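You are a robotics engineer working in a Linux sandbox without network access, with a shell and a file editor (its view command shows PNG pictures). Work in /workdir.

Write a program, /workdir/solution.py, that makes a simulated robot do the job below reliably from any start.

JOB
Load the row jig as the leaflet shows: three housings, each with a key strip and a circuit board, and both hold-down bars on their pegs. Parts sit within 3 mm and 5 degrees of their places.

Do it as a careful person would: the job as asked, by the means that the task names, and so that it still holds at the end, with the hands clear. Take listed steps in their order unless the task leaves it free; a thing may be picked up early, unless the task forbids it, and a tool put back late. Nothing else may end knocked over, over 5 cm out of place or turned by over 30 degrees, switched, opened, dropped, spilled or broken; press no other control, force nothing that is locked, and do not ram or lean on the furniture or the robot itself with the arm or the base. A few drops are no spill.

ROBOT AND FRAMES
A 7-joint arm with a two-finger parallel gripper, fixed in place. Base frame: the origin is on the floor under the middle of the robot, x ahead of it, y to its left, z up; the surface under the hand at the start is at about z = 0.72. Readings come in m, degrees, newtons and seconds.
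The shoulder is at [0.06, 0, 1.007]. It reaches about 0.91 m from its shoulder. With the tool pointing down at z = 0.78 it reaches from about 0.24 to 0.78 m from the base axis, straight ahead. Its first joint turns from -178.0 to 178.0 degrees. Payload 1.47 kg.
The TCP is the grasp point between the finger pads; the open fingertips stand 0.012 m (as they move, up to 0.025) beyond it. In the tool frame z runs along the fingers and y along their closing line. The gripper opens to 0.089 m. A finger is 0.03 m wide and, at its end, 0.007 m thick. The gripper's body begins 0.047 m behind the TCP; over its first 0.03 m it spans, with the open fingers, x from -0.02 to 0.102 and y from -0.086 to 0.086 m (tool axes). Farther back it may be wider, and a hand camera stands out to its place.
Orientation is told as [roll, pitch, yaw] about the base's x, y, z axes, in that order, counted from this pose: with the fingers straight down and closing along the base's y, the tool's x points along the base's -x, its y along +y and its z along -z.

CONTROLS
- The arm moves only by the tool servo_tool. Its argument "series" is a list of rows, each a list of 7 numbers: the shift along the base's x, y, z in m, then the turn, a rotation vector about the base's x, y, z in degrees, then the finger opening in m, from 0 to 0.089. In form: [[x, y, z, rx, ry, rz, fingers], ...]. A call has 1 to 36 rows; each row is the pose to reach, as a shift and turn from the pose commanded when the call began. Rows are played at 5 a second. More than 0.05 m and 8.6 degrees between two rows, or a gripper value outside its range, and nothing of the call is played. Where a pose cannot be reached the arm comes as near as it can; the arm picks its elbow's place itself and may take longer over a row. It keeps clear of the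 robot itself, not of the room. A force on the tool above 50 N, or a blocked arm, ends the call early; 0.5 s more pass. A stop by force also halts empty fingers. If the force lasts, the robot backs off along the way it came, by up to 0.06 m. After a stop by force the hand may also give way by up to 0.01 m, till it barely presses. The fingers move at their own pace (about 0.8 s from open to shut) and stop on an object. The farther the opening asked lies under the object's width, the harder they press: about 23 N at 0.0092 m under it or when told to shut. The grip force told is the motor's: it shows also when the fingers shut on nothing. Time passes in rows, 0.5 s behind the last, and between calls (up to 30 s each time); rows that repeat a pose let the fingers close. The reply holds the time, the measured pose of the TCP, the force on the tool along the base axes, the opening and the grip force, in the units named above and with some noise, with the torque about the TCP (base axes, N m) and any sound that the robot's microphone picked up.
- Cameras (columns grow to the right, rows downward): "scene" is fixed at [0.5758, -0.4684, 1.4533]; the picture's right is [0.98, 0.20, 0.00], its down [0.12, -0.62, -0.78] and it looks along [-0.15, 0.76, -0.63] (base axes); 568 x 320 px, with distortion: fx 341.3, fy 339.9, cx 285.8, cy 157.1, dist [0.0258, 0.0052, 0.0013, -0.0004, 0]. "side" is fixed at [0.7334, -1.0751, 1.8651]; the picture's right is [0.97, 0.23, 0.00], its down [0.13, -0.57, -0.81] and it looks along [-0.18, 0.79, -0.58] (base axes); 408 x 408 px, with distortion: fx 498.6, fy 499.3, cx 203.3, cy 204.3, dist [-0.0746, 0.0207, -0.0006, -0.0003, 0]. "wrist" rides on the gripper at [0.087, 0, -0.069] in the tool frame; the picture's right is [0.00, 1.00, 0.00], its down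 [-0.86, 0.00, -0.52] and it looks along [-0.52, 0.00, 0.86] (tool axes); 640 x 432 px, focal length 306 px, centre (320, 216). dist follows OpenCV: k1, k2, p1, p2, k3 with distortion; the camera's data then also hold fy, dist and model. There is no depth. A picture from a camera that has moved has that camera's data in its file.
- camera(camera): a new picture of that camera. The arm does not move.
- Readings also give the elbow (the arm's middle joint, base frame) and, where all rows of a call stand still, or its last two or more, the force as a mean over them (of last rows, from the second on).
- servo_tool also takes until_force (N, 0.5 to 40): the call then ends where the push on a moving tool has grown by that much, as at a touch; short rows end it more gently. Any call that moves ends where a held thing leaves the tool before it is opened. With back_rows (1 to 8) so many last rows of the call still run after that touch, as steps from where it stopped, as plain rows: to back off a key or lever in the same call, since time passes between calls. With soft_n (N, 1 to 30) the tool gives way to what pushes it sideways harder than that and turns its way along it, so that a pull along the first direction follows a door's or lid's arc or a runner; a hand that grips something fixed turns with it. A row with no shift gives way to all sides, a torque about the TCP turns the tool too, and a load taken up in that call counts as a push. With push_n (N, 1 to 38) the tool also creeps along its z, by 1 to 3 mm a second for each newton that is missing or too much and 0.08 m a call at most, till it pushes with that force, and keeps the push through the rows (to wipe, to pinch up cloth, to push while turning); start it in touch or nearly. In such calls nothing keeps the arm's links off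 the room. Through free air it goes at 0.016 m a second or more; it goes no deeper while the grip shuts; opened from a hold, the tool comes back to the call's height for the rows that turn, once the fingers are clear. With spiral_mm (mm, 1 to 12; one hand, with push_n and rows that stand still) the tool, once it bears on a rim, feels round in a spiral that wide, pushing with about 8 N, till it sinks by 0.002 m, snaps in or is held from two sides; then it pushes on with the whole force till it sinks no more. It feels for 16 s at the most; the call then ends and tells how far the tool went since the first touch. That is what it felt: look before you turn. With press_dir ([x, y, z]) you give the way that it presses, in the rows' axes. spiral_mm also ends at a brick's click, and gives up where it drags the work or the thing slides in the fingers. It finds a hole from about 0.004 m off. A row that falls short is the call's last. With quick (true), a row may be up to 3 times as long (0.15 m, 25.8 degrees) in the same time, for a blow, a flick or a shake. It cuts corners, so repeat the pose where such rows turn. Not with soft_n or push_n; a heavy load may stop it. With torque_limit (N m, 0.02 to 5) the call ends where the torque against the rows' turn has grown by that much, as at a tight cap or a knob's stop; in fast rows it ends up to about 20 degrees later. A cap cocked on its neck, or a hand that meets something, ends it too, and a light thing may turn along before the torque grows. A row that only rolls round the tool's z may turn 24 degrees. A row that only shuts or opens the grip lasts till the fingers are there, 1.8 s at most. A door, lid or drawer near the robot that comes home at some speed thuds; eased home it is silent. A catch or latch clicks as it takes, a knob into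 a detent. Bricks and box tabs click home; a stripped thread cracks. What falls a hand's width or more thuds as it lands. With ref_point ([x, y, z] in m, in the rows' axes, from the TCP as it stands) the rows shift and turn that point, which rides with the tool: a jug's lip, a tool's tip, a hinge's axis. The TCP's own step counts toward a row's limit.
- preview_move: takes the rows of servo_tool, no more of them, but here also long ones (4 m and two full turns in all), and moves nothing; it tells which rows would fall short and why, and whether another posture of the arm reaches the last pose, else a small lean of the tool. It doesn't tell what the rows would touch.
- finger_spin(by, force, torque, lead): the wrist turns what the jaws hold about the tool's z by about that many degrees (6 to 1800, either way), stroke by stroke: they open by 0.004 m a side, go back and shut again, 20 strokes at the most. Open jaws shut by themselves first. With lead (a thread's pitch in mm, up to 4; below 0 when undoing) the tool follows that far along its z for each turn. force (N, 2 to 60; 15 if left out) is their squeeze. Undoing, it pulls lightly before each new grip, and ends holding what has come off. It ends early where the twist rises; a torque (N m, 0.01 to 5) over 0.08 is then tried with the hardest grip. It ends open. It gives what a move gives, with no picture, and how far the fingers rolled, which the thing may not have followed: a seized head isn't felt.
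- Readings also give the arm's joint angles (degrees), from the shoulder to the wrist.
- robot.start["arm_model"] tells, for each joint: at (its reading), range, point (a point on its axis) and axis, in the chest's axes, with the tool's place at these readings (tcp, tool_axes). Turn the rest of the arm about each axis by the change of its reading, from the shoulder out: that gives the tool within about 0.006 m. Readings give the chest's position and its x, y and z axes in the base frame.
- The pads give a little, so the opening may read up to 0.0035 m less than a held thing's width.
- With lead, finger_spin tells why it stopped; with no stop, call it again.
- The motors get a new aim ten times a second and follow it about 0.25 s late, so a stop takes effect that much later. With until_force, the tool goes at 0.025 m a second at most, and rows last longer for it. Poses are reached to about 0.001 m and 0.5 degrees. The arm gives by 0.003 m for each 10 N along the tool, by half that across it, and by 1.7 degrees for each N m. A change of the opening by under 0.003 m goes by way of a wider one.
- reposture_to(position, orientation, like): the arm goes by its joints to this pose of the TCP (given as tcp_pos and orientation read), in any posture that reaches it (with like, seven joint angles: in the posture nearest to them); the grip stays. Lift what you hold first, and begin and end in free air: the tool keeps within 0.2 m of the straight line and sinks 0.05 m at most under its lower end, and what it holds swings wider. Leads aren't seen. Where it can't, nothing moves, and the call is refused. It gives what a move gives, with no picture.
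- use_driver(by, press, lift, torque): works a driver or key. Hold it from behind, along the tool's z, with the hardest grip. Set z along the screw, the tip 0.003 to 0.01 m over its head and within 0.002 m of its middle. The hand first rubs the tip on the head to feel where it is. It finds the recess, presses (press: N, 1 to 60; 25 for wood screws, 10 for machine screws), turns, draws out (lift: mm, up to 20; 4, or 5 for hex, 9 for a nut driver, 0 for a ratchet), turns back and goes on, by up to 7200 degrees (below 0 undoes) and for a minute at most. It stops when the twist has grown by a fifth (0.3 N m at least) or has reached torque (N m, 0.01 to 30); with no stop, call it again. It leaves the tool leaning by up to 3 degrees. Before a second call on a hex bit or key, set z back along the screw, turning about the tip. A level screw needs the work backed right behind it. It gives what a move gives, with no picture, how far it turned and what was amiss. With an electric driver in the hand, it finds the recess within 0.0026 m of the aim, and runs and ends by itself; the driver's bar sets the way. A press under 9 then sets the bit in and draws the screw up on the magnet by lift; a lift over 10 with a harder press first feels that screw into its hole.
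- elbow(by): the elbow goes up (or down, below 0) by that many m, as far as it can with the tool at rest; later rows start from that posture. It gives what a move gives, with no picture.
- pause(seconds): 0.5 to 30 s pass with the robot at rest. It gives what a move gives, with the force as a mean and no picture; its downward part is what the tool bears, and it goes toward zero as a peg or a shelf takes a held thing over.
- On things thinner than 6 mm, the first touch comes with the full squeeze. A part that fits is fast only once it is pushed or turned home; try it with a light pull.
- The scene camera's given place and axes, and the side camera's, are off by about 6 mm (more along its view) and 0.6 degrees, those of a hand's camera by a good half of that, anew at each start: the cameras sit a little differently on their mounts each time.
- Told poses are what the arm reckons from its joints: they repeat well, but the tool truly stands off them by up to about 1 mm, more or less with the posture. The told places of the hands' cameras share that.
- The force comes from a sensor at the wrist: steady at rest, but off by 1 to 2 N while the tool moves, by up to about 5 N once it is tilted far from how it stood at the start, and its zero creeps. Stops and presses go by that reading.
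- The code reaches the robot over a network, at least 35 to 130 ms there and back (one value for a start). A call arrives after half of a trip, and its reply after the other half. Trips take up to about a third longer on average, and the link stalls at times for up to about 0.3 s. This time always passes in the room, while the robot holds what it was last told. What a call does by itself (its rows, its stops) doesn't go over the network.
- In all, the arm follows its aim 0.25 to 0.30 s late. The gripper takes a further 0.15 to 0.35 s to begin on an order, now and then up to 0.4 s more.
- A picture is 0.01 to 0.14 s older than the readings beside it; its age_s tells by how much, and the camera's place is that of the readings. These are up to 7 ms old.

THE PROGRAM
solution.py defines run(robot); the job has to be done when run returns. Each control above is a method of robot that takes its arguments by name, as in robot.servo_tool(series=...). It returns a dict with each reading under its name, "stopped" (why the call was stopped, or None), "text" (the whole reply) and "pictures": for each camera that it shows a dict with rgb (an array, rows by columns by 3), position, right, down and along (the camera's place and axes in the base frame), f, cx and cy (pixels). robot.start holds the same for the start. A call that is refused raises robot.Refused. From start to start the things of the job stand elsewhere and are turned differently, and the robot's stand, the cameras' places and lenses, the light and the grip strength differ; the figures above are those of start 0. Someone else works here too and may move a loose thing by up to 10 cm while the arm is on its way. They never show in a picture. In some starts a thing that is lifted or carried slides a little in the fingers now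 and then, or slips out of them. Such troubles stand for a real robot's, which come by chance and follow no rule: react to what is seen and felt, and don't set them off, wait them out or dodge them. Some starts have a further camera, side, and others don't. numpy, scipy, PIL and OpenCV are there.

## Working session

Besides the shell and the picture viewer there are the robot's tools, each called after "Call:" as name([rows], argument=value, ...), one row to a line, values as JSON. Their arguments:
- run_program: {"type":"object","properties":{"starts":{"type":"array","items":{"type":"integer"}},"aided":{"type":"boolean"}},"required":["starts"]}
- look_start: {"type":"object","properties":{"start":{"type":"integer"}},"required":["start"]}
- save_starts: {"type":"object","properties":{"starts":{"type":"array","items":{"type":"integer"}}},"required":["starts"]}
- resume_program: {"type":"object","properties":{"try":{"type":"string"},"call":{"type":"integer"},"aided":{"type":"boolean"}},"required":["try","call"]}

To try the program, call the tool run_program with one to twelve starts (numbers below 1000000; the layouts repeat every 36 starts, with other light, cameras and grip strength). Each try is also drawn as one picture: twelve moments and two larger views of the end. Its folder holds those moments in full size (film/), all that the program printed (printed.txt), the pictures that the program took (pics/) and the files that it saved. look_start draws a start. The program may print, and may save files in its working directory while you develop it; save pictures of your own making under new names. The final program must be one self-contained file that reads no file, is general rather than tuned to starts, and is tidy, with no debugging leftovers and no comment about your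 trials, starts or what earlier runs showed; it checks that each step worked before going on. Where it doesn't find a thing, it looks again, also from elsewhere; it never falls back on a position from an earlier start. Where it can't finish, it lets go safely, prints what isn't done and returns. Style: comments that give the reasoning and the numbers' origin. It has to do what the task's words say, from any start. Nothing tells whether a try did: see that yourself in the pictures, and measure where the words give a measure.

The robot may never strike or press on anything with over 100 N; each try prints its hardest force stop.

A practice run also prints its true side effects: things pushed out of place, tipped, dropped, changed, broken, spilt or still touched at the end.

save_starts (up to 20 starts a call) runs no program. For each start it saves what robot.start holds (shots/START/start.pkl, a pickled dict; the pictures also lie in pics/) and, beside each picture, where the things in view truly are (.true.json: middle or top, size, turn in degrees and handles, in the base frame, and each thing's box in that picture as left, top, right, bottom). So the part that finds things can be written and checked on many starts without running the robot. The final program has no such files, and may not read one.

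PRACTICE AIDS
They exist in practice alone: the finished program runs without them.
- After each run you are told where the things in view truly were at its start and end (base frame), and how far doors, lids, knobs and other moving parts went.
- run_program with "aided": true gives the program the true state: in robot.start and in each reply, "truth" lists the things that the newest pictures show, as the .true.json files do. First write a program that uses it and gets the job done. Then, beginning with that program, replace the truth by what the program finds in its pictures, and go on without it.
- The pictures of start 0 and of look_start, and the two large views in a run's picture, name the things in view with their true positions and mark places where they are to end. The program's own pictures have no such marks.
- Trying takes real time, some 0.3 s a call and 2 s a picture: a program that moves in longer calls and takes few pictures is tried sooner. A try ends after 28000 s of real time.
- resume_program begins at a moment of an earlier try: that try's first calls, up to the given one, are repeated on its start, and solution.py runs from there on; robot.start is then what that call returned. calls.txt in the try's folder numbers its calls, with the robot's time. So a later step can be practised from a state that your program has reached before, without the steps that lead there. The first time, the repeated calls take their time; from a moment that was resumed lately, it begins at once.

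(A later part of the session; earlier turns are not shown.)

```bash
cd /workdir/dev; cat arm.py; sed -n 1,330p job.py
```

```text
# ---------------------------------------------------------------- the arm

OPEN = 0.089
SHOULDER = np.array([0.06, 0, 1.007])       # both from the robot's data
REACH = 0.992                   # the greatest stretch at which the arm is still trusted to get there
ABOVE_ALL = BENCH + 0.12        # the TCP's height at which the fingers pass over a bar on top of the pegs


def azimuth(T):
    return np.arctan2(T[1, 3] - SHOULDER[1], T[0, 3] - SHOULDER[0])


def stretch(T):
    """How far the wrist is from the shoulder, as a share of the straight arm's 0.649 m.
    By the arm's model the wrist lies 0.247 m behind the TCP and 0.076 m beside the tool's axis."""
    flange = T[:3, 3] - 0.247 * T[:3, 2] - SHOULDER
    along = flange @ T[:3, 2]
    return np.hypot(along, np.linalg.norm(flange - along * T[:3, 2]) - 0.076) / 0.649


def roll_joint(T):
    """The last joint's angle for a tool that points down, with the elbow upright."""
    return wrap(azimuth(T) - yaw_of(T))


def raised(T, by):
    return flat(0, 0, by) @ T


def leg(A, B, step):
    """Poses along the straight way from A to B, at most `step` and 8 degrees apart (a row may turn by 8.6)."""
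    shift, turn = B[:3, 3] - A[:3, 3], turn_of(B @ inv(A))
    count = int(max(np.linalg.norm(shift) / step, np.linalg.norm(turn) / (8 * DEG))) + 1
    return [pose(A[:3, 3] + share * shift, share * turn) @ pose(turn=turn_of(A))
            for share in np.arange(1, count + 1) / count]


def halfway(A, B):
    """The middle between two tool poses, turning the way on which the last joint stays in its range."""
    turn = wrap(azimuth(B) - azimuth(A)) - (roll_joint(B) - roll_joint(A))
    return pose((A[:3, 3] + B[:3, 3]) / 2, (0, 0, turn / 2)) @ pose(turn=turn_of(A))


def eye_pose(point, heading, height, slant):
    """The tool pose at which the camera sees the point from `height` away, leaning by `slant`
    toward `heading`. The tool's x points that way too; at a slant of 31 degrees the tool is upright."""
    camera = (flat(*point, heading) @ pose(turn=(0, slant, 0)) @ flat(0, 0, height, -np.pi / 2)
              @ pose(turn=(np.pi, 0, 0)))
    return camera @ inv(MOUNT)


class Arm:
    """Moves the tool to poses in the base frame, and keeps the newest readings."""

    def __init__(self, robot):
        self.robot = robot
        self.grip = OPEN
        self.fix, self.gain = np.eye(4), np.ones(3)
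        self.note(robot.start)

    def note(self, reply):
        self.tool = pose(reply['tcp_pos'], Rotation.from_euler('xyz', reply['orientation'], True).as_rotvec()) @ DOWN
        self.opening = reply['opening']
        self.joints = np.array(reply['joint angles'])
        self.stopped = reply['stopped']

    def move(self, *targets, grip=None, step=0.04, hold=2, **options):
        """Goes along straight legs, `step` a row, and tells whether it got there.
        Rows count from the measured pose, so a lag of the joints behind their aim cancels."""
        self.grip = self.grip if grip is None else float(np.clip(grip, 0, OPEN))
        path = [self.tool]
        for target in targets:
            path += leg(path[-1], target, step)
        while len(path) > 1:
            start, part, path = path[0], path[1:34], path[33:]      # a call takes 36 rows, with those that hold
            part += [part[-1]] * (hold if len(path) < 2 else 0)
            rows = [[*(T[:3, 3] - start[:3, 3]), *(turn_of(T @ inv(start)) / DEG), self.grip] for T in part]
            self.note(self.robot.servo_tool(series=np.array(rows).tolist(), **options))
            if self.stopped:
                return False
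        return apart(self.tool, targets[-1])[0] < 5 * MM

    def settle(self, T, points, within):
        """Nudges the tool until these points of it are within so much, sideways, of where T has them.
        Each move misses by a few tenths of a millimetre of its own, so only a share of the miss is made up."""
        for _ in range(10):
            if np.linalg.norm((apply(self.tool, points) - apply(T, points))[:, :2], axis=1).max() < within:
                break
            miss = inv(self.tool) @ T
            self.move(self.tool @ pose(0.7 * miss[:3, 3], 0.7 * turn_of(miss)))

    def fingers(self, opening):
        self.move(self.tool, grip=opening, hold=0)

    def swing(self, T):
        """Goes through free air by the joints, into the posture with the elbow upright."""
        like = [azimuth(T) / DEG, 0, 0, 110, 0, 70, roll_joint(T) / DEG]
        orientation = Rotation.from_matrix((T @ inv(DOWN))[:3, :3]).as_euler('xyz', True)
        self.note(self.robot.reposture_to(position=T[:3, 3].tolist(), orientation=orientation.tolist(),
                                          like=np.array(like).tolist()))
        self.note(self.robot.pause(seconds=0.5))

    def travel(self, T, grip=OPEN):
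        """Takes the empty hand up, across above everything on the bench, and down to T."""
        start, end = (raised(P, max(0, ABOVE_ALL - P[2, 3])) for P in (self.tool, T))
        if start[2, 3] > self.tool[2, 3] + 0.02:
            self.move(start, hold=0)
        if abs(self.joints[2]) > 30:        # the elbow has wandered off to one side
            self.note(self.robot.elbow(by=0.2))
        upright = abs(self.joints[2]) < 55 and abs(self.joints[6] * DEG - roll_joint(self.tool)) < 90 * DEG
        if upright and self.move(halfway(start, end), end, T, grip=grip):
            return True
        # The arm has wound itself up. A swing may stray and sink, so it is made above the leaflet's stand.
        start, end = (raised(P, max(0, BENCH + 0.33 - P[2, 3])) for P in (self.tool, end))
        self.move(start, grip=grip, hold=0)
        try:
            self.swing(end)
        except self.robot.Refused:
            return self.move(halfway(start, end), end, T)
        return self.move(T)

    def look(self):
        return View(self.robot.camera(camera='wrist')['pictures']['wrist'], self.opening, self.fix, self.gain)


# ---------------------------------------------------------------- the parts and their places

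# A way to take a part, in its frame and in mm: where the fingertips go, the heading of the tool's x,
# the width between the pads, the gap a side on the way down, by how much the tips may end too high,
# and how much this grip is disliked. A grip with `rolls` is for a part that has rolled over by so many degrees:
# the hand then stays upright, with its tips 5 mm below the given point.
Grip = namedtuple('Grip', 'x y z yaw width gap spare cost rolls', defaults=[None])
SHUT = Grip(*[0] * 8)       # the shut fingertips, to push with
# In a housing's frame: one finger goes down close along the wall, the other to 1 mm over the display's frame.
# Closing, they stand a strip that lies in the trough between these on its edge, and hold it so.
PINCH = Grip(0, 12.5, 18.2, 0, 12, 5, 5, 6, rolls=(0, 110))

# lies: the usual height of its origin when loose; half: half its length and width; alike: looks the same when turned
# by 180 degrees; sure, good: scores from which a fit is believed, and is not bettered by trying on;
# entry: from how high above its place it can first touch the jig; off: how far from its place it may be measured
# and still count as seated: the job's 3 mm, less twice the error of measuring;
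# rests: the other rolls, in degrees, at which it can come to rest.
Kind = namedtuple('Kind', 'name shape grips lies half alike sure good entry off rests', defaults=[2.2 * MM, ()])

LENGTHWISE = np.pi / 2
JIG = jig_shape()
HOUSING = Kind('housing', housing_shape(),
               # Beyond 55 mm from the middle the fingers would meet the nest's guides.
               [Grip(x, 0, 3, 0, 69.5, 6, 8, abs(x) / 30) for x in (0, -25, 25, -50, 50)],
               lies=0, half=(0.125, 0.034), alike=False, sure=0.55, good=0.7, entry=0.022,
               off=5 * MM)      # its nest leaves it 1.2 mm of play, and outside the nest it lies 15 mm too high
STRIP = Kind('key strip', strip_shape(),
             [Grip(x, 0, 1.5, 0, 16, 4.5, 4.5, abs(x) / 30) for x in (0, -15, 15, -30, 30, -45, 45, -58, 58)]
             + [Grip(x, 0, 5.5, 0, 12, 6, 4, 8 + abs(x) / 30, rolls=(15, 110)) for x in (0, -15, 15, -45, 45)],
             lies=0.011, half=(0.0656, 0.008), alike=True, sure=0.6, good=0.8, entry=0.004, rests=(-55, 55))
BOARD = Kind('circuit board', board_shape(),
             # By its edges; by the connectors only where the fingers have no room beside it.
             [Grip(x, 0, -7, 0, 59, 4, 3, abs(x) / 10) for x in (0, -12, 12, -25, 25)]
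             + [Grip(49.5, -4, 1, LENGTHWISE, 7, 5, 2.5, 6)],
             lies=0.017, half=(0.074, 0.0295), alike=False, sure=0.5, good=0.75, entry=0.008)
BAR = Kind('hold-down bar', bar_shape(),
           # By the knob; by the bar itself only where the knob can't be had.
           [Grip(0, 0, 11.5, 0, 18, 11, 8, 0)]
           + [Grip(0, 0, z, LENGTHWISE, 18, 8, 3.5, z / 8, rolls=(20, 110)) for z in (28, 35)]
           + [Grip(x, 0, 5, 0, 14, 7, 5, 8, rolls=(15, 180)) for x in (-44, 44)]
           + [Grip(0, 0, 5, 0, 14, 7, 5, 0, rolls=(110, 180))],
           lies=0, half=(0.143, 0.008), alike=True, sure=0.7, good=0.8, entry=0.027, rests=(-90, 90, 180))
KINDS = [HOUSING, STRIP, BOARD, BAR]

# A part's place: in the frame of the jig, or of the housing in the seat `base`.
Seat = namedtuple('Seat', 'name kind base offset')


def leaflet():
    """The places in the leaflet's order: housings, strips, boards, bars.
    A strip's keys lie in the housing's holes, a board's holes over its bosses, a bar's holes on the pegs."""
    nests = {row: Seat(f'{row} housing', HOUSING, None, mm(0, y, 10.2))
             for row, y in (('front', -88), ('middle', 0), ('back', 88))}
    seats = list(nests.values())
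    seats += [Seat(f'{row} key strip', STRIP, nest, mm(0, 21.2, 3.5)) for row, nest in nests.items()]
    seats += [Seat(f'{row} circuit board', BOARD, nest, mm(-0.5, 1.85, 16.3)) for row, nest in nests.items()]
    return seats + [Seat(f'{side} hold-down bar', BAR, None, mm(x, -0.8, 31.2) @ flat(0, 0, 0, np.pi / 2))
                    for side, x in (('left', -93.5), ('right', 93.5))]


class Part:
    """A part as last seen. It is in `doubt` once something may have moved it, and `passed` from when it
    was seen to sit until the hand touches it again."""

    def __init__(self, kind, T):
        self.kind, self.pose = kind, T
        self.seat = None
        self.doubt = self.passed = False

    def face(self, T):
        """Counts a part that looks the same both ways as pointing the way of T."""
        if self.kind.alike and self.pose[:3, 0] @ T[:3, 0] < 0:
            self.pose = self.pose @ flat(0, 0, 0, np.pi)

    def is_at(self, T):
        """Whether a part of this kind at T would have to be this very one. Long edges also fit when they are
        shifted along themselves, or along the line of sight."""
        D = inv(rolled(self.pose, -roll_of(self.pose))) @ rolled(T, -roll_of(T))
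        along, across, above = np.abs(D[:3, 3])
        return abs(D[1, 0]) < np.sin(12 * DEG) and along < 1.5 * self.kind.half[0] and across < 7 * MM + 0.3 * above

    def corners(self):
        return np.array([(*(np.array(self.kind.half) * signs), 0) for signs in product((-1, 1), repeat=2)])


def hand(grip, flip, pitch, roll, part_roll=0):
    """The tool's pose in the part's frame."""
    turn = flat(0, 0, 0, grip.yaw + flip * np.pi) @ pose(turn=(roll, 0, 0)) @ pose(turn=(0, pitch, 0))
    if grip.rolls:
        tips = pose(turn=(-part_roll, 0, 0)) @ turn @ mm(0, 0, -5)
    else:       # a leaning hand is raised so that its lowest corner keeps the depth
        tips = mm(0, 0, 15 * abs(np.sin(pitch)) + grip.width / 2 * abs(np.sin(roll))) @ turn
    return mm(grip.x, grip.y, grip.z) @ tips @ flat(0, 0, tip_length(grip.width * MM), np.pi) @ DOWN


def along_pads(T):
    """The steepest way up in the plane of the pads. On it the fingers pass a part without touching it."""
    closing = T[:3, 1]
    return ((0, 0, 1) - closing[2] * closing) / np.hypot(*closing[:2])


def least_roll(G):
    """How nearly level a hand that holds a part at G can set it down. By the size of its body and wrist, the hand
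    can lean over the bench by 50 degrees with the camera up, by 25 with the camera down, and hardly sideways."""
    rolls = np.array(sorted(range(-180, 181), key=abs)) * DEG
    x, y, z = G[:3, :3].T @ (0 * rolls, np.sin(rolls), np.cos(rolls))       # the vertical, in the tool's axes
    can = (z < 0) & (x < np.sin(50 * DEG)) & (x > -np.sin(25 * DEG)) & (abs(y) < np.sin(6 * DEG))
    return rolls[can.argmax()]


class Mishap(Exception):
    """A step did not work; the part has to be looked for and taken anew."""


# ---------------------------------------------------------------- the job

# How a part may lie after a fall, and how it may sit in the fingers without and with a slide.
FALLEN = np.array([8 * MM, 8 * MM, 10 * MM, 14 * DEG, 10 * DEG, 5 * DEG])
FIRM = np.array([0.4 * MM, 0.7 * MM, 0.4 * MM, 0.7 * DEG, 0.5 * DEG, 0.7 * DEG])
SLID = np.array([6 * MM, 1 * MM, 5 * MM, 2 * DEG, 6 * DEG, 1 * DEG])
# The arm's own error from one posture to another is up to 1 mm.
KNOWN = np.array([0.6 * MM, 0.6 * MM, 0.4 * MM, 0.1 * DEG, 0.1 * DEG, 0.15 * DEG])
# A fallen part may lie on the bench, on the tray, in a housing or on top of one.
HEIGHTS = np.array([2, 14, 26, 38]) * MM


class Job:
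    def __init__(self, robot):
        self.robot = robot
        self.arm = Arm(robot)
        self.seats = leaflet()
        self.attempts = {seat.name: [] for seat in self.seats}      # where each attempt left its part
        self.jig = None
        self.parts = []
        self.homes = []         # (kind, pose) where parts lay at first: free places, once these are gone
        self.failed = []        # (grip, tool pose) of the attempts that failed since a part was last taken
        self.held = None        # the pose, in the tool frame, of the part in the fingers
        self.width = 0
        self.touched = False    # whether the hand has been at work since the last look over the whole jig
        self.upset = False      # whether something has gone wrong since then

    def things(self, but=()):
        return [(JIG, self.jig)] + [(p.kind.shape, p.pose) for p in self.parts if p not in but]

    def part_in(self, name):
        return next((p for p in self.parts if p.seat == name), None)

    def next_seat(self):
        return next((seat for seat in self.seats if not self.part_in(seat.name)), None)

    def place_of(self, seat):
        if seat.base is None:
            return self.jig @ seat.offset
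        # A housing lies flat on the jig; only its play in the nest is taken from the pictures, at its rim.
        T = inv(self.jig) @ self.part_in(seat.base.name).pose @ mm(0, 0, 20)
        return self.jig @ flat(T[0, 3], T[1, 3], 10.2 * MM, yaw_of(T)) @ seat.offset

    def sits(self, part, seat):
        """Tilt is judged by the corners' heights, since the roll of a narrow part is hard to see."""
        place = self.place_of(seat)
        # The scatter of measuring is no reason to undo good work, or to go on and on over a near miss.
        off = part.kind.off + 0.1 * MM * (6 if part.passed else min(6, len(self.attempts[seat.name])))
        part.face(place)
        miss = inv(place) @ part.pose
        aside = np.hypot(*miss[:2, 3])
        if part.kind is BOARD:      # nor may its play and that of its housing add up to more
            aside = max(aside, np.hypot(*(inv(self.jig @ seat.base.offset @ seat.offset) @ part.pose)[:2, 3]))
        return (aside < off and abs(yaw_of(miss)) < 3.5 * DEG and miss[2, 2] > 0
                and apply(miss, part.corners())[:, 2].max() < off and miss[2, 3] > -off - 1 * MM)

    def covered(self, part):
        """A board hides the strip under it, and much of the housing. But as long as it lies on the housing's
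        bosses, 16 mm up, it shows by its own place that the housing sits."""
        boards = [(inv(part.pose) @ p.pose)[:3, 3] for p in self.parts if p.kind is BOARD]
        return any(part.kind is STRIP and np.linalg.norm(at) < 0.05
                   or part.kind is HOUSING and np.linalg.norm(at - (0, 0, 0.016)) < 0.008 for at in boards)

    def in_the_way(self, seat):
        """A board or a bar that lies over the place of a part which belongs under it, or None."""
        place, points = self.place_of(seat), faces(seat.kind.shape.boxes, 5 * MM)
        later = KINDS[max(2, KINDS.index(seat.kind) + 1):]
        return next((p for p in self.parts if p.kind in later
                     and Relief(self.jig, [(p.kind.shape, p.pose)]).depth(place, points) > 0), None)

    # ------------------------------------------------------------ looking

    def find_jig(self):
        """Finds the jig, and from five views of it the hand camera's mounting error and colour cast."""
        arm = self.arm
        guesses = [T for name, picture in self.robot.start['pictures'].items() if name != 'wrist'
                   for _, T in search(JIG, [View(picture)], flat(0.2, 0, BENCH), (0.6, 0.8),
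                                      np.arange(0, 90, 3) * DEG, 6 * MM, 1)]
        # Failing these, the hand camera goes round the bench within the arm's reach.
        guesses += [flat(0, 0, BENCH, a * DEG) @ flat(0.5, 0, 0) for a in (0, 25, -25, 50, -50, 75, -75)]
        for guess in guesses:
            if not arm.travel(eye_pose(guess[:3, 3], azimuth(guess), 0.34, 12 * DEG)):
                continue
            views = [arm.look()]
            T = search(JIG, views, flat(*guess[:3, 3]), (0.15, 0.15), np.arange(0, 180, 2) * DEG, 3 * MM, 1)[0][1]
            best = max((fit(JIG, T @ flat(0, 0, 0, k * np.pi / 2), views, LOOSE, FAR) for k in range(4)),
                       key=lambda f: f.score)
            if best.score < 0.55:
                continue
            T = flat(*best.pose[:2, 3], BENCH, yaw_of(best.pose))
            # Opposite views tell the camera's shift from the jig's; two side by side tell its roll from the jig's yaw.
            for turn, along, height, slant in ((0, 0, 0.23, 31), (90, 0.15, 0.28, 8), (90, -0.15, 0.28, 8),
                                               (180, 0, 0.23, 31)):
                arm.travel(eye_pose(apply(T, (along, 0, 0)), yaw_of(T) + turn * DEG, height, slant * DEG))
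                views.append(arm.look())
            best = fit(JIG, T, views, LYING, ((12, ROUGH),) + FAR, mount=True)
            if best.score > 0.65:
                self.jig = best.pose
                arm.fix = inv(views[0].told) @ views[0].camera
                plate = apply(self.jig, np.array(list(product(range(-50, 51, 10), range(-50, 101, 10), [10]))) * MM)
                arm.gain = 170 / np.median(sample(views[0].rgb, views[0].project(plate)[None])[0], 0)
                return True
        return False

    def look_at(self, T, height, shifts):
        """Pictures of a place from `height` above, the camera shifted by (along, across) the jig's rows."""
        u, v, _ = (inv(self.jig) @ T)[:3, 3]
        point = self.jig @ flat(u, min(v, 0.09), 0.015)      # no nearer to the leaflet behind the jig
        # Heading along the rows, the picture's wide side spans the bench; heading outward reaches farthest.
        headings = sorted(yaw_of(self.jig) + np.array([0, np.pi]), key=lambda h: abs(wrap(h - yaw_of(self.arm.tool))))
        options = [[flat(*self.jig[:3, :2] @ shift) @ eye_pose(point[:3, 3], heading, height, slant * DEG)
                    for shift in shifts]
                   for heading in headings + [azimuth(point)] for slant in (10, 20, 0, 30, -15)]
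        # The first option that neither folds nor stretches the arm, and keeps its last joint within 125 degrees.
        poses = min(options, key=lambda poses: sum(
            max(0, abs(stretch(P) - 0.65) - 0.3) + max(0, abs(roll_joint(P)) - 2.2) for P in poses))
        views = []
        for P in poses:
            self.arm.travel(P)
            views.append(self.arm.look())
        # Where the jig is in sight, it shows by how much the arm is off in this posture.
        seen = fit(JIG, self.jig, masked(views, self.things()[1:]), 2 * KNOWN, NEAR)
        if seen.score > 0.6 and seen.seen > 0.3 * len(views):
            for view in views:
                view.camera = self.jig @ inv(seen.pose) @ view.camera
        return views

    def look_round(self, T, height=0.22):
        """Three views from the corners of a triangle, which give heights and tilts too."""
        return self.look_at(T, height, np.array([(0.055, -0.03), (0, 0.05), (-0.055, -0.03)]))

    def scan(self, kind, views, centre, half_size, fallen, count):
        """Replaces what is known of the loose parts of a kind in this region by what the views show.
        Parts that may have `fallen` are also looked for at other heights and on their other sides."""
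        region = flat(*centre[:2, 3], BENCH, yaw_of(self.jig))
        former = [p for p in self.parts if p.kind is kind and not p.seat
                  and (np.abs((inv(region) @ p.pose)[:2, 3]) <= half_size).all()]
        self.parts = [p for p in self.parts if p not in former]
        yaws = np.arange(0, 360 if kind is BOARD else 180, 2) * DEG
        rough = sorted((hit for z in (HEIGHTS if fallen else [kind.lies])
                        for hit in search(kind.shape, views, raised(region, z), half_size, yaws, 2 * MM, count)),
                       key=lambda hit: -hit[0])
        views = masked(views, self.things(but=[p for p in self.parts if p.doubt or p.kind is kind]))
        fits = []
        for score, T in rough:
            # A part that has rolled shows little of its outline, so where one was last a weak hit counts for more.
            score += 0.1 * any(np.linalg.norm((p.pose - T)[:2, 3]) < 0.03 for p in former)
            known = [p for p in self.parts if p.kind is kind]
            known += [Part(kind, f.pose) for f in fits if f.score >= kind.good]
            if score < 0.2 or any(p.is_at(T) for p in known):
                continue
            ways = [T, T @ flat(0, 0, 0, np.pi)] if kind is HOUSING else [T]
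            best = max((refit(kind.shape, way, views, LOOSE, kind.good, 1) for way in ways), key=lambda f: f.score)
            # A bar looks much the same from below, so once a grip has failed every way up is tried.
            if score > 0.3 and (best.score < kind.good or self.failed):
                ways += [rolled(T, roll * DEG) for roll in kind.rests if fallen]
                best = max([best] + [refit(kind.shape, way, views, FALLEN, kind.good, 6) for way in ways],
                           key=lambda f: f.score)
            fits.append(best)
        for f in sorted(fits, key=lambda f: -f.score):
            # Seen edge on, an outline shrinks to a line that fits almost anywhere.
            if (f.score >= kind.sure and f.seen > 0.6 and tilt_of(f.pose @ kind.shape.upper_side(f.pose)[0]) < 70 * DEG
                    and has_colour(kind.shape, f.pose, views)
                    and not any(p.kind is kind and p.is_at(f.pose) for p in self.parts)):
                self.parts.append(Part(kind, f.pose))

    def sweep(self, kinds, repeat):
        """Looks along the whole bench, to both sides of the jig. A repeated sweep is more thorough,
        and looks from other places. At 0.18 m from one to the next, every spot is in two pictures."""
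        stations = np.arange(-0.42, 0.5, 0.18) + 0.06 * (0, 0, -1, 1)[repeat]
        if (inv(self.jig) @ self.arm.tool)[0, 3] > 0:
            stations = stations[::-1]
        views = [view for u in stations for view in self.look_at(
            self.jig @ flat(u, 0, 0), 0.32, np.array([(0, -0.05), (0, 0.1)] if repeat else [(0, 0.02)]))]
        for kind in kinds:
            # No part is moved or falls as far as 0.2 m beyond where its kind lay; there, edges are those of cartons.
            far = max((abs((inv(self.jig) @ T)[0, 3]) + 0.2 for k, T in self.homes if k is kind), default=0.64)
            self.scan(kind, views, self.jig @ flat(0, 0.06, 0), (min(far, 0.64), 0.32), repeat > 0, 12 if repeat else 7)

    def find_parts(self):
        self.sweep(KINDS, repeat=0)
        self.homes = [(p.kind, p.pose) for p in self.parts]

    def recheck(self, part):
        """Measures a part where it should be; if it is not there, searches the surroundings."""
        views = self.look_round(part.pose)
        found = refit(part.kind.shape, part.pose, masked(views, self.things(but=[part])), LOOSE, part.kind.good, 3)
        # A part that sat, and was not touched since, may be partly covered by now; a weaker fit will do for it.
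        if found.score >= part.kind.good and not self.failed or found.score >= part.kind.sure and part.passed:
            part.pose, part.doubt = found.pose, False
        else:
            self.scan(part.kind, views, part.pose, (0.15, 0.15), True, 5)
        self.inspect(views, part.pose, 0.06)

    def nearest(self, kind, T):
        """The loose part of this kind that lies nearest to T, as just seen; None if there is none to be found."""
        repeat = 0
        while True:
            loose = [p for p in self.parts if p.kind is kind and not p.seat]
            part = min(loose, key=lambda p: apart(p.pose, T)[0], default=None)
            if part and part.doubt:
                self.recheck(part)
            elif part or repeat == 3:
                return part
            else:
                repeat += 1
                self.sweep([kind], repeat)

    def inspect(self, views, centre, radius):
        """Looks whether the seated parts within this radius still sit."""
        for seat in self.seats:
            part = self.part_in(seat.name)
            if not part or apart(part.pose, centre)[0] > radius or self.covered(part):
                continue
```

```bash
cd /workdir/dev; sed -n 330,760p job.py
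```

```text
                continue
            if seat.base is None or self.part_in(seat.base.name):
                found = refit(part.kind.shape, part.pose, masked(views, self.things(but=[part])), LOOSE,
                              part.kind.good, 2)
                if found.seen < 0.4 * len(views):
                    continue
                before, part.pose = part.pose, found.pose
                if found.score >= part.kind.sure and self.sits(part, seat):
                    continue
                part.pose = before      # a closer look begins from the closer measurement
            part.seat, part.doubt = None, True

    def inspect_all(self):
        self.touched = self.upset = False
        self.inspect(self.look_round(self.jig, 0.25), self.jig, 0.2)

    # ------------------------------------------------------------ taking

    def grips_for(self, part):
        """The grips that suit how the part lies; each with its frame in the part's, and that frame's roll."""
        lies = roll_of(part.pose)
        # What seems upright is taken as such; once a grip has failed, it may have rolled more than it seems.
        over = max(abs(lies) / DEG, 15 if self.failed else 0)
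        grips = [g for g in part.kind.grips for low, high in [g.rolls or (0, 40)] if low <= over <= high]
        grips = [(grip, np.eye(4), lies) for grip in grips or part.kind.grips]
        for D in (inv(p.pose) @ part.pose for p in self.parts if p.kind is HOUSING and part.kind is STRIP):
            x, y, z = apply(D, (0, 0, 5 * MM)) / MM
            if abs(x) < 55 and 9 < y < 21 and z < 19 and abs(D[1, 0]) < np.sin(8 * DEG):      # in the trough
                grips.append((PINCH._replace(x=x), inv(D), 0))
        return grips

    def choose_grip(self, part, place):
        """The grip that has room and is within reach, both where the part lies and at its place.
        Costs of a few units rank what works; 20 and more mark what is tried only for want of anything else."""
        relief = Relief(self.jig, self.things(but=[part]))
        route = [raised(P, 0.04) for P in self.route(part, place)]
        options = []
        # Leaning along the pads adds reach; leaning a little across them makes room for one finger.
        pitches, rolls = (0, -10, -20, -30, 10, 20, 30), (0, -5, 5)
        for (grip, frame, lies), flip, pitch, roll in product(self.grips_for(part), (0, 1), pitches, rolls):
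            G = frame @ hand(grip, flip, pitch * DEG, roll * DEG, lies)
            take, leave = part.pose @ G, place @ G
            shut, wide = grip.width * MM, (grip.width + 2 * grip.gap) * MM
            # On a part that has rolled the fingers may close far, and must not pinch what it lies on.
            points = np.vstack([finger_points(w) for w in ((0, shut, wide) if grip.rolls else (shut, wide))] + [BODY])
            up, short = along_pads(take), 0
            for _ in range(3):      # a hand that leans toward a wall gains little by stopping short
                short += max(0, relief.depth(pose(short * up) @ take, points) + 0.5 * MM)
            body = apply(inv(self.jig) @ take, BODY)
            cost = grip.cost + abs(pitch) / 8 + abs(roll) / 2 + 3 * short / (grip.spare * MM)
            cost += 20 * (short > grip.spare * MM) + 50 * (body[:, 2].min() < 0.035)
            cost += 40 * max(0, body[:, 1].max() - 0.2)                     # the leaflet
            # What cannot be brought all the way is set down and taken anew, so the taking counts most.
            stages = [(2, [take, raised(take, 0.05)])]
            if grip.rolls and grip.yaw:
                cost += max(0, abs(least_roll(G)) - 35 * DEG) / (5 * DEG)   # from 35 degrees a bar falls upright
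            if not grip.rolls:
                cost += max(0, relief.depth(leave, finger_points(shut))) / (4 * MM)
                cost += max(0, G[:3, 3] @ G[:3, 0]) / 0.02                  # the camera belongs over the longer end
                stages.append((1, [leave] + [P @ G for P in route]))
            for weight, poses in stages:
                reach, twist = np.max([(stretch(T), abs(roll_joint(T))) for T in poses], 0)
                cost += weight * (150 * max(0, reach - 0.95) + 30 * (reach > REACH))
                cost += weight * max(0, twist - 115 * DEG) / (20 * DEG)
            # A failure tells against that very hold, and less against all of its style.
            for other, T in self.failed:
                if (other.yaw, other.rolls) == (grip.yaw, grip.rolls) and np.abs(T - take)[:3, 3].max() < 0.07:
                    cost += 3 + 3 * (np.abs(T - take).max() < 0.01)
            options.append((cost, grip, G, min(short, grip.spare * MM)))
        return min(options, key=lambda option: option[0])[1:]

    def draw_nearer(self, part):
        """Pulls in a part that no grip reaches. The shut fingers reach farther, since they can lean straight
        outward; they go down behind it, or behind a wall of it, as near to its middle as the arm gets."""
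        arm, points = self.arm, finger_points(0)
        middle, G = flat(*part.pose[:3, 3], azimuth(part.pose)), hand(SHUT, 0, -40 * DEG, 0)
        inward = -middle[:3, 0]
        everything = Relief(self.jig, self.things(), margin=4)
        itself = Relief(self.jig, [(part.kind.shape, part.pose)])

        def cost(T):
            # 5 mm up, the tips are over a housing's floor and below the top of a strip.
            hooks = everything.depth(T, points) < 5 * MM < itself.depth(pose(0.02 * inward) @ T, points)
            return (not hooks) + 10 * max(0, stretch(T) - 0.97) + apart(T, middle)[0]

        down = min((middle @ mm(x, y, 0) @ G for x, y in product(range(-140, 141, 7), repeat=2)), key=cost)
        if arm.travel(raised(down, 0.04), 0):
            arm.move(down, step=3 * MM, until_force=3)
            arm.move(raised(arm.tool, 2 * MM))
            arm.move(pose(0.08 * inward) @ arm.tool, step=5 * MM, until_force=8)
            part.pose = pose(0.06 * inward) @ part.pose
            arm.move(pose((0, 0, 0.035) - 0.01 * inward) @ arm.tool, step=0.015, hold=0)

    def pick(self, part, place):
        """Takes the part and lifts it. Tells whether it is held so that it can be put in its place."""
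        arm, kind = self.arm, part.kind
        grip, G, short = self.choose_grip(part, place)
        if stretch(part.pose @ G) > REACH:
            self.draw_nearer(part)
            raise Mishap('it lay out of reach')
        wide = (grip.width + 2 * grip.gap) * MM
        up = along_pads(part.pose @ G)

        def above(height):
            return pose(height * up) @ part.pose @ G

        # The part may have been moved meanwhile, so it is measured once more from right above.
        arrived = arm.travel(raised(above(0.015), 0.04), wide)
        found = refit(kind.shape, part.pose, masked([arm.look()], self.things(but=[part])), LYING, kind.good, 2)
        part.doubt = True
        self.failed.append((grip, above(0)))
        if found.score < kind.sure:
            raise Mishap('it is not where it was')
        part.pose = found.pose
        clear = (grip.spare + 8) * MM
        if not (arrived and arm.move(above(clear), until_force=5)):
            raise Mishap('the hand does not get to it')
        arm.settle(above(clear), finger_points(wide), 1.2 * MM)
        arm.move(above(short), step=3 * MM, until_force=3)
        if (arm.tool - above(0))[:3, 3] @ up > (grip.spare + 0.5) * MM:
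            raise Mishap('the fingers meet something')
        arm.fingers((grip.width - 12) * MM)         # 12 mm under the width gives the full grip force
        upright = not grip.rolls
        if upright and kind is STRIP and arm.opening < 12.5 * MM:
            arm.fingers(0)      # it may have rolled onto its edge between the closing pads, and be held by its keys
            upright = False
        # A part that has rolled is less sure in its width, but it keeps the fingers from closing.
        least, most = (grip.width + np.array([-3.5, 3.5])) * MM if upright else (arm.grip + 3 * MM, wide - 2 * MM)
        if not least < arm.opening < most:
            arm.fingers(wide)
            raise Mishap('the fingers did not close on it')
        # Closing centres the part between the pads; along them it stays where it was seen.
        miss = (inv(arm.tool) @ above(0))[:3, 3] * (1, 0, 1)
        self.held, self.width = pose(miss) @ inv(G), arm.opening
        taken = arm.tool
        self.hold(part, raised(taken, 0.02), step=0.01)
        if upright and not self.watch(part):
            self.hold(part, taken, until_force=3)
            self.let_go()
            raise Mishap('it does not sit right in the fingers')
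        self.failed.clear()
        return upright

    def hold(self, part, *targets, **options):
        """A move with a part in the fingers, which close further if it is gone."""
        arrived = self.arm.move(*targets, **options)
        self.check_hold(part)
        return arrived

    def check_hold(self, part):
        part.pose = self.arm.tool @ self.held
        if self.arm.opening < max(self.width - 3.5 * MM, self.width / 2):       # more than the pads can give
            self.held = None
            raise Mishap('it slipped out of the fingers')

    def watch(self, part):
        """Measures how the part sits in the fingers; gives the view, or None if it isn't made out."""
        kind, view = part.kind, self.arm.look()
        self.check_hold(part)
        guess = view.tool @ self.held
        found = fit(kind.shape, guess, [view], FIRM, NEAR)
        slid = refit(kind.shape, guess, [view], SLID, kind.good, 0 if found.score >= kind.good else 16)
        if slid.score > found.score + 0.06:
            found = slid
        if found.score < kind.sure:
            return None
        self.held, part.pose = inv(view.tool) @ found.pose, found.pose
        return view

    def let_go(self):
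        """Eases the grip first, or the pads would flick a light part round as they spring back.
        Opens by just 3 mm a side, since the fingers stand close to other things, and rises clear.
        A strip that is held on its edge gets 20 mm, to topple onto its keys."""
        self.arm.fingers(self.width - 3 * MM)
        self.arm.fingers(max(self.width + 6 * MM, 20 * MM))
        self.held = None
        self.arm.move(raised(self.arm.tool, 0.035), step=0.015, hold=0)

    # ------------------------------------------------------------ carrying and placing

    def route(self, part, goal):
        """The corners of the part's way, at the bench's height. It first goes across to the goal's row
        and then along it, and so passes over no other row."""
        start, end = inv(self.jig) @ part.pose, inv(self.jig) @ goal
        (u, v), (u_end, v_end) = start[:2, 3], end[:2, 3]
        corners = [(u, v, start)]
        far = abs(u - u_end) > 0.06
        beside = 0.185 + part.kind.half[0]      # 33 mm clear of the jig; any farther out costs reach
        u = np.clip(u, -beside, beside) if far else u
        if apart(start, end)[1] > 30 * DEG:
            # A wide turn is made level with the jig's middle, away from the leaflet and the robot.
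            corners += [(u, 0, start), (u, 0, end)]
        if far:
            row = v_end - 0.02 * (part.kind is STRIP)       # a strip that slips should land inside its housing
            corners += [(u, row, end), (u_end, row, end)]
        return [self.jig @ pose((x, y, 0), turn_of(like)) for x, y, like in corners + [(u_end, v_end, end)]]

    def carry(self, part, goal):
        """Brings the part over the goal, just high enough, so that nothing comes to harm if it slips."""
        corners = self.route(part, goal)
        way = [corners[0] @ inv(self.held)]
        for P in corners[1:]:
            T = P @ inv(self.held)
            if apart(way[-1], T)[1] > 30 * DEG:     # the turn is made about the part's middle
                middle = halfway(way[-1], T)
                way.append(flat(*(P - middle @ self.held)[:3, 3]) @ middle)
            way.append(T)
        relief = Relief(self.jig, self.things(but=[part]), margin=3)
        points = np.vstack([apply(self.held, faces(part.kind.shape.boxes, 5 * MM)), finger_points(self.width), BODY])
        needed = max(relief.depth(T, points) for A, B in zip(way, way[1:]) for T in leg(A, B, 4 * MM))
        # The parts' rest, which isn't in the relief, is 15 mm high; 8 mm allow for a slide in the fingers.
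        height = max(needed + 8 * MM, 0.027, max(goal[2, 3] + part.kind.entry, part.pose[2, 3]) - self.jig[2, 3])
        way = [raised(T, height) for T in way]
        # So low over the work, the arm goes at the pace at which a touch stops it; 12 N is twice the sensor's error.
        if not self.hold(part, *way, until_force=12):
            raise Mishap('the way is blocked')

    def release_pose(self, part, place):
        """Where the part is to be let go. The fingers that hold a strip or a board stand over the housing's
        rim; it is brought down until they almost touch, and falls level for the last centimetre or so."""
        depth = Relief(self.jig, self.things(but=[part])).depth(place @ inv(self.held), finger_points(self.width))
        return raised(place, depth + 2 * MM if depth > 3 * MM else 0)

    def seen_place(self, seat, view):
        """The seat's place as this one picture has it, and how well what bears it is made out.
        Where the part is measured in the same picture, the errors of arm and camera cancel."""
        base = self.part_in(seat.base.name) if seat.base else None
        known = self.place_of(seat) @ inv(seat.offset)
        others = [(p.kind.shape, p.pose) for p in self.parts if p is not base]
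        seen = fit(base.kind.shape if base else JIG, known, masked([view], others), KNOWN * (2, 2, 1, 1, 1, 2), NEAR)
        return (seen.pose if seen.score > 0.5 else known) @ seat.offset, seen.score

    def put(self, part, seat):
        """Lines the carried part up over its place and lowers it. Tells whether it got there."""
        arm, kind = self.arm, part.kind
        blocked = 0
        for tries in range(16):
            view = self.watch(part)
            if not view or blocked == 5:
                return False
            place, score = self.seen_place(seat, view)
            if seat.base and score < 0.3:       # no better than chance: the housing is gone from its nest
                return False
            goal = self.release_pose(part, place)
            hangs = goal[2, 3] > place[2, 3]
            if not hangs:       # what has met a rim is tried a little to either side, within its play
                goal = goal @ mm(0, (0, -0.6, -1.2, 0.6, 1.2)[blocked], 0)
            down, corners = goal @ inv(self.held), apply(self.held, part.corners())
            if tilt_of(down @ DOWN) > 40 * DEG:
                return False
            miss = apply(view.tool, corners) - apply(down, corners)
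            aside, high = np.linalg.norm(miss[:, :2], axis=1).max(), miss[:, 2]
            # A strip's keys have 0.6 mm of play. Where the arm doesn't manage that, more and more has to do.
            play = (0.5 + 0.1 * tries) * MM
            # What is 10 mm into guides or onto pegs finds the rest of its way.
            if aside < (play if hangs else 2 * MM) and high.max() < max(2.5 * MM, kind.entry - 10 * MM):
                return True
            if (aside < (2 * MM if hangs else play + 0.5 * MM) and high.max() < kind.entry + 2.5 * MM
                    and (high.min() > kind.entry - 2.5 * MM or hangs and not arm.stopped)):
                if not self.hold(part, raised(down, 0 if hangs else -1 * MM), step=3 * MM, until_force=4):
                    blocked += 1
                elif hangs:
                    arm.settle(down, corners, 0.35 * MM)
            else:
                if high.min() < kind.entry - 3 * MM:
                    self.hold(part, raised(arm.tool, kind.entry - high.min()), step=0.01, hold=0)
                if self.hold(part, raised(down, kind.entry), step=0.01, until_force=5):
                    arm.settle(raised(down, kind.entry), corners, (1 if hangs else 0.6) * MM)
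                else:
                    blocked += 1
        return False

    def rub_home(self, part, seat):
        """A strip whose keys have caught on the rims of their holes lies too close to the wall to be gripped.
        Dragged sideways it would only roll; rubbed lengthwise with the shut fingers, it yields to the least
        sideways push. So it is first brought level and then over the holes."""
        arm, place = self.arm, self.place_of(seat)
        G = min((hand(SHUT, flip, 0, 0) for flip in (0, 1)), key=lambda G: abs(roll_joint(place @ G)))
        _, y, z = apply(inv(place) @ part.pose, (0, 0, 8.7 * MM))
        room = (-5.5 * MM, 2.5 * MM)        # for the fingers' 14 mm between the display's frame and the wall
        top = place @ flat(0, np.clip(y - 1 * MM, *room), z) @ G
        if not arm.travel(raised(top, 0.02), 0):
            raise Mishap('the hand does not get to it')
        arm.settle(raised(top, 0.02), finger_points(0), 0.7 * MM)
        arm.move(raised(top, -3 * MM), step=2 * MM, until_force=2)
        for _ in range(6):
            arm.move(arm.tool, hold=4, push_n=4)
            view = arm.look()
            found = refit(STRIP.shape, part.pose, [view], FALLEN, 0.9, 12)
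            _, y, z = (inv(place) @ arm.tool @ inv(G))[:3, 3]
            if found.score < STRIP.sure or z > 0.019:
                break
            part.pose = found.pose
            miss = inv(self.seen_place(seat, view)[0]) @ part.pose
            if miss[2, 3] < 1.5 * MM:
                break
            roll = turn_of(miss)[0]
            push = np.sign(roll) * 2.5 * MM if abs(roll) > 6 * DEG else -miss[1, 3] - np.sign(miss[1, 3]) * 1 * MM
            # The bosses, 10.9 mm high, leave the fingers 5 mm to either side.
            stroke = (12 if z > 12.2 * MM else 3) * MM
            arm.move(*[place @ flat(x, np.clip(y + share * push, *room), z) @ G
                       for x, share in ((stroke, 0.3), (-stroke, 0.9), (0, 1))], step=3 * MM)
        arm.move(raised(arm.tool, 0.035), step=0.015, hold=0)

    def lay_aside(self, part):
        """Sets the part down on a free place where one of its kind lay, to be taken anew."""
        homes = [T for kind, T in self.homes if kind is part.kind]
        relief = Relief(self.jig, self.things(but=[part]), margin=5)
        points = faces(part.kind.shape.boxes, 5 * MM)
        home = min(homes, key=lambda T: 20 * max(0, relief.depth(T, points)) + apart(T, part.pose)[0]
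                   + 10 * max(0, stretch(T @ inv(self.held)) - 0.97), default=part.pose)
        if part.pose[:3, 0] @ home[:3, 0] < 0:
            home = home @ flat(0, 0, 0, np.pi)
        self.carry(part, home)
        self.hold(part, home @ inv(self.held), step=4 * MM, until_force=3)
        self.let_go()

    def turn_back(self, part):
        """Brings a part that has rolled over to the open bench where the housings lay, and turns it toward upright.
        Held lengthwise, it is turned by leaning the hand. Held across, it is set down and brushed over."""
        arm, G = self.arm, inv(self.held)
        relief = Relief(self.jig, self.things(but=[part]), margin=30)
        points, roll = faces(part.kind.shape.boxes, 5 * MM), least_roll(G)

        def cost(T):
            tool, turn = rolled(T, roll) @ G, abs(wrap(yaw_of(T) - yaw_of(part.pose)))
            return (50 * max(0, relief.depth(T, points)) + 20 * max(0, stretch(tool) - 0.9)
                    + 20 * max(0, np.abs(apply(inv(self.jig) @ T, points)[:, 1]).max() - 0.16)     # as far as the jig
                    + 2 * (part.kind is STRIP and T[:3, 0] @ self.jig[:3, 0] < 0.35)      # so it stays the same way round
                    + 0.3 * abs(roll_joint(tool)) + 0.1 * turn)

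        spots = [T for kind, T in self.homes if kind is HOUSING] or [flat(*part.pose[:2, 3], BENCH)]
        spot = min((T @ flat(0, 0, 0, turn * DEG) for T in spots for turn in range(0, 360, 15)), key=cost)
        self.carry(part, rolled(spot, roll_of(part.pose)))
        down, bench = rolled(spot, roll) @ G, Relief(self.jig, [])
        down = raised(down, bench.depth(down, np.vstack([apply(self.held, points), finger_points(self.width)])))
        self.hold(part, raised(down, 0.03), until_force=15)     # in a leaning hand the force reads up to 5 N off
        self.hold(part, raised(down, 1 * MM), step=4 * MM, until_force=3)
        part.pose = spot
        self.let_go()
        if abs(G[0, 1]) < 0.5 and abs(roll) > 10 * DEG:     # with less, the way it has rolled is not sure
            # At 11.5 mm a finger passes over an upright part, but meets the upper edge of one that leans.
            # A bar that stands on its knob would only slide; it is met above the knob.
            height = (24 if abs(roll) > 135 * DEG else 11.5) * MM
            start = flat(*spot[:2, 3], BENCH + height + tip_length(0.06), yaw_of(down @ DOWN)) @ DOWN
            arm.fingers(0.06)
            arm.move(start, pose(np.sign(roll) * 0.045 * spot[:3, 1]) @ start, step=6 * MM, until_force=5)
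            arm.move(raised(arm.tool, 0.035), hold=0)

    # ------------------------------------------------------------ the whole

    def bring(self, part, seat):
        """Brings the part to the seat. One that is not of the seat's kind is taken away from it."""
        if part.kind is not seat.kind:
            return self.lay_aside(part) if self.pick(part, part.pose) else self.turn_back(part)
        place = self.place_of(seat)
        miss = apply(inv(place) @ part.pose, part.corners()) - part.corners()
        if part.kind is STRIP and (np.abs(miss) < (0.012, 0.009, 0.012)).all():
            return self.rub_home(part, seat)
        if not self.pick(part, place):
            return self.turn_back(part)
        self.carry(part, self.release_pose(part, place))
        if not self.put(part, seat):
            self.hold(part, raised(self.arm.tool, 0.015), step=0.01)
            self.lay_aside(part)
            raise Mishap('it does not go into its place')
        self.let_go()
        part.pose = place

    def handle(self, part, seat):
        self.touched, part.seat, part.passed = True, None, False
        try:
            self.bring(part, seat)
        except Mishap as mishap:
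            print(f'{seat.name if part.kind is seat.kind else part.kind.name}: {mishap}')
            self.set_down()
            self.upset = True
        part.doubt = True

    def fill(self, seat, near):
        """One attempt at a seat, with the loose part that lies nearest to `near`. A part counts as seated only
        once new pictures show it there. Gives where to go on looking, or None if nothing is left to try."""
        part = self.nearest(seat.kind, near)
        if self.upset:      # what falls or catches may drag other parts along
            self.inspect_all()
        if self.next_seat() is not seat:        # an earlier step has come undone
            return part.pose if part else near
        obstacle = self.in_the_way(seat)
        if part and self.sits(part, seat):
            part.seat, part.passed = seat.name, True
        elif obstacle and obstacle.doubt:
            self.recheck(obstacle)
        elif obstacle or part:
            self.handle(obstacle or part, seat)
        else:
            return None
        return part.pose if part else near

    def set_down(self):
        """Lowers whatever is still in the fingers until it bears, and lets go."""
        if self.held is not None:
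            self.arm.move(raised(self.arm.tool, BENCH - (self.arm.tool @ self.held)[2, 3]), step=4 * MM, until_force=3)
            self.let_go()

    def load(self):
        """Fills the seats in order, looking over the jig after each of the leaflet's steps.
        Placing a part and checking it take two attempts; 16 for a seat allow for many a slip."""
        while seat := self.next_seat():
            left_at = self.attempts[seat.name]
            left_at.append(self.fill(seat, left_at[-1] if left_at else self.place_of(seat)))
            if self.part_in(seat.name):
                if self.touched and all(self.part_in(s.name) for s in self.seats if s.kind is seat.kind):
                    self.inspect_all()
            elif left_at[-1] is None or len(left_at) > 15:
                break


def run(robot):
    job = Job(robot)
    try:
        if job.find_jig():
            job.find_parts()
            job.load()
        else:
            print('The jig was not found.')
    except robot.Refused as refusal:
        print(f'The robot refused a move: {refusal}')
    job.set_down()
    job.arm.move(raised(job.arm.tool, max(0, ABOVE_ALL + 0.08 - job.arm.tool[2, 3])))
    missing = [seat.name for seat in job.seats if not job.part_in(seat.name)]
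    print(f'Not in place: {", ".join(missing)}.' if missing else 'The jig is loaded.')
```

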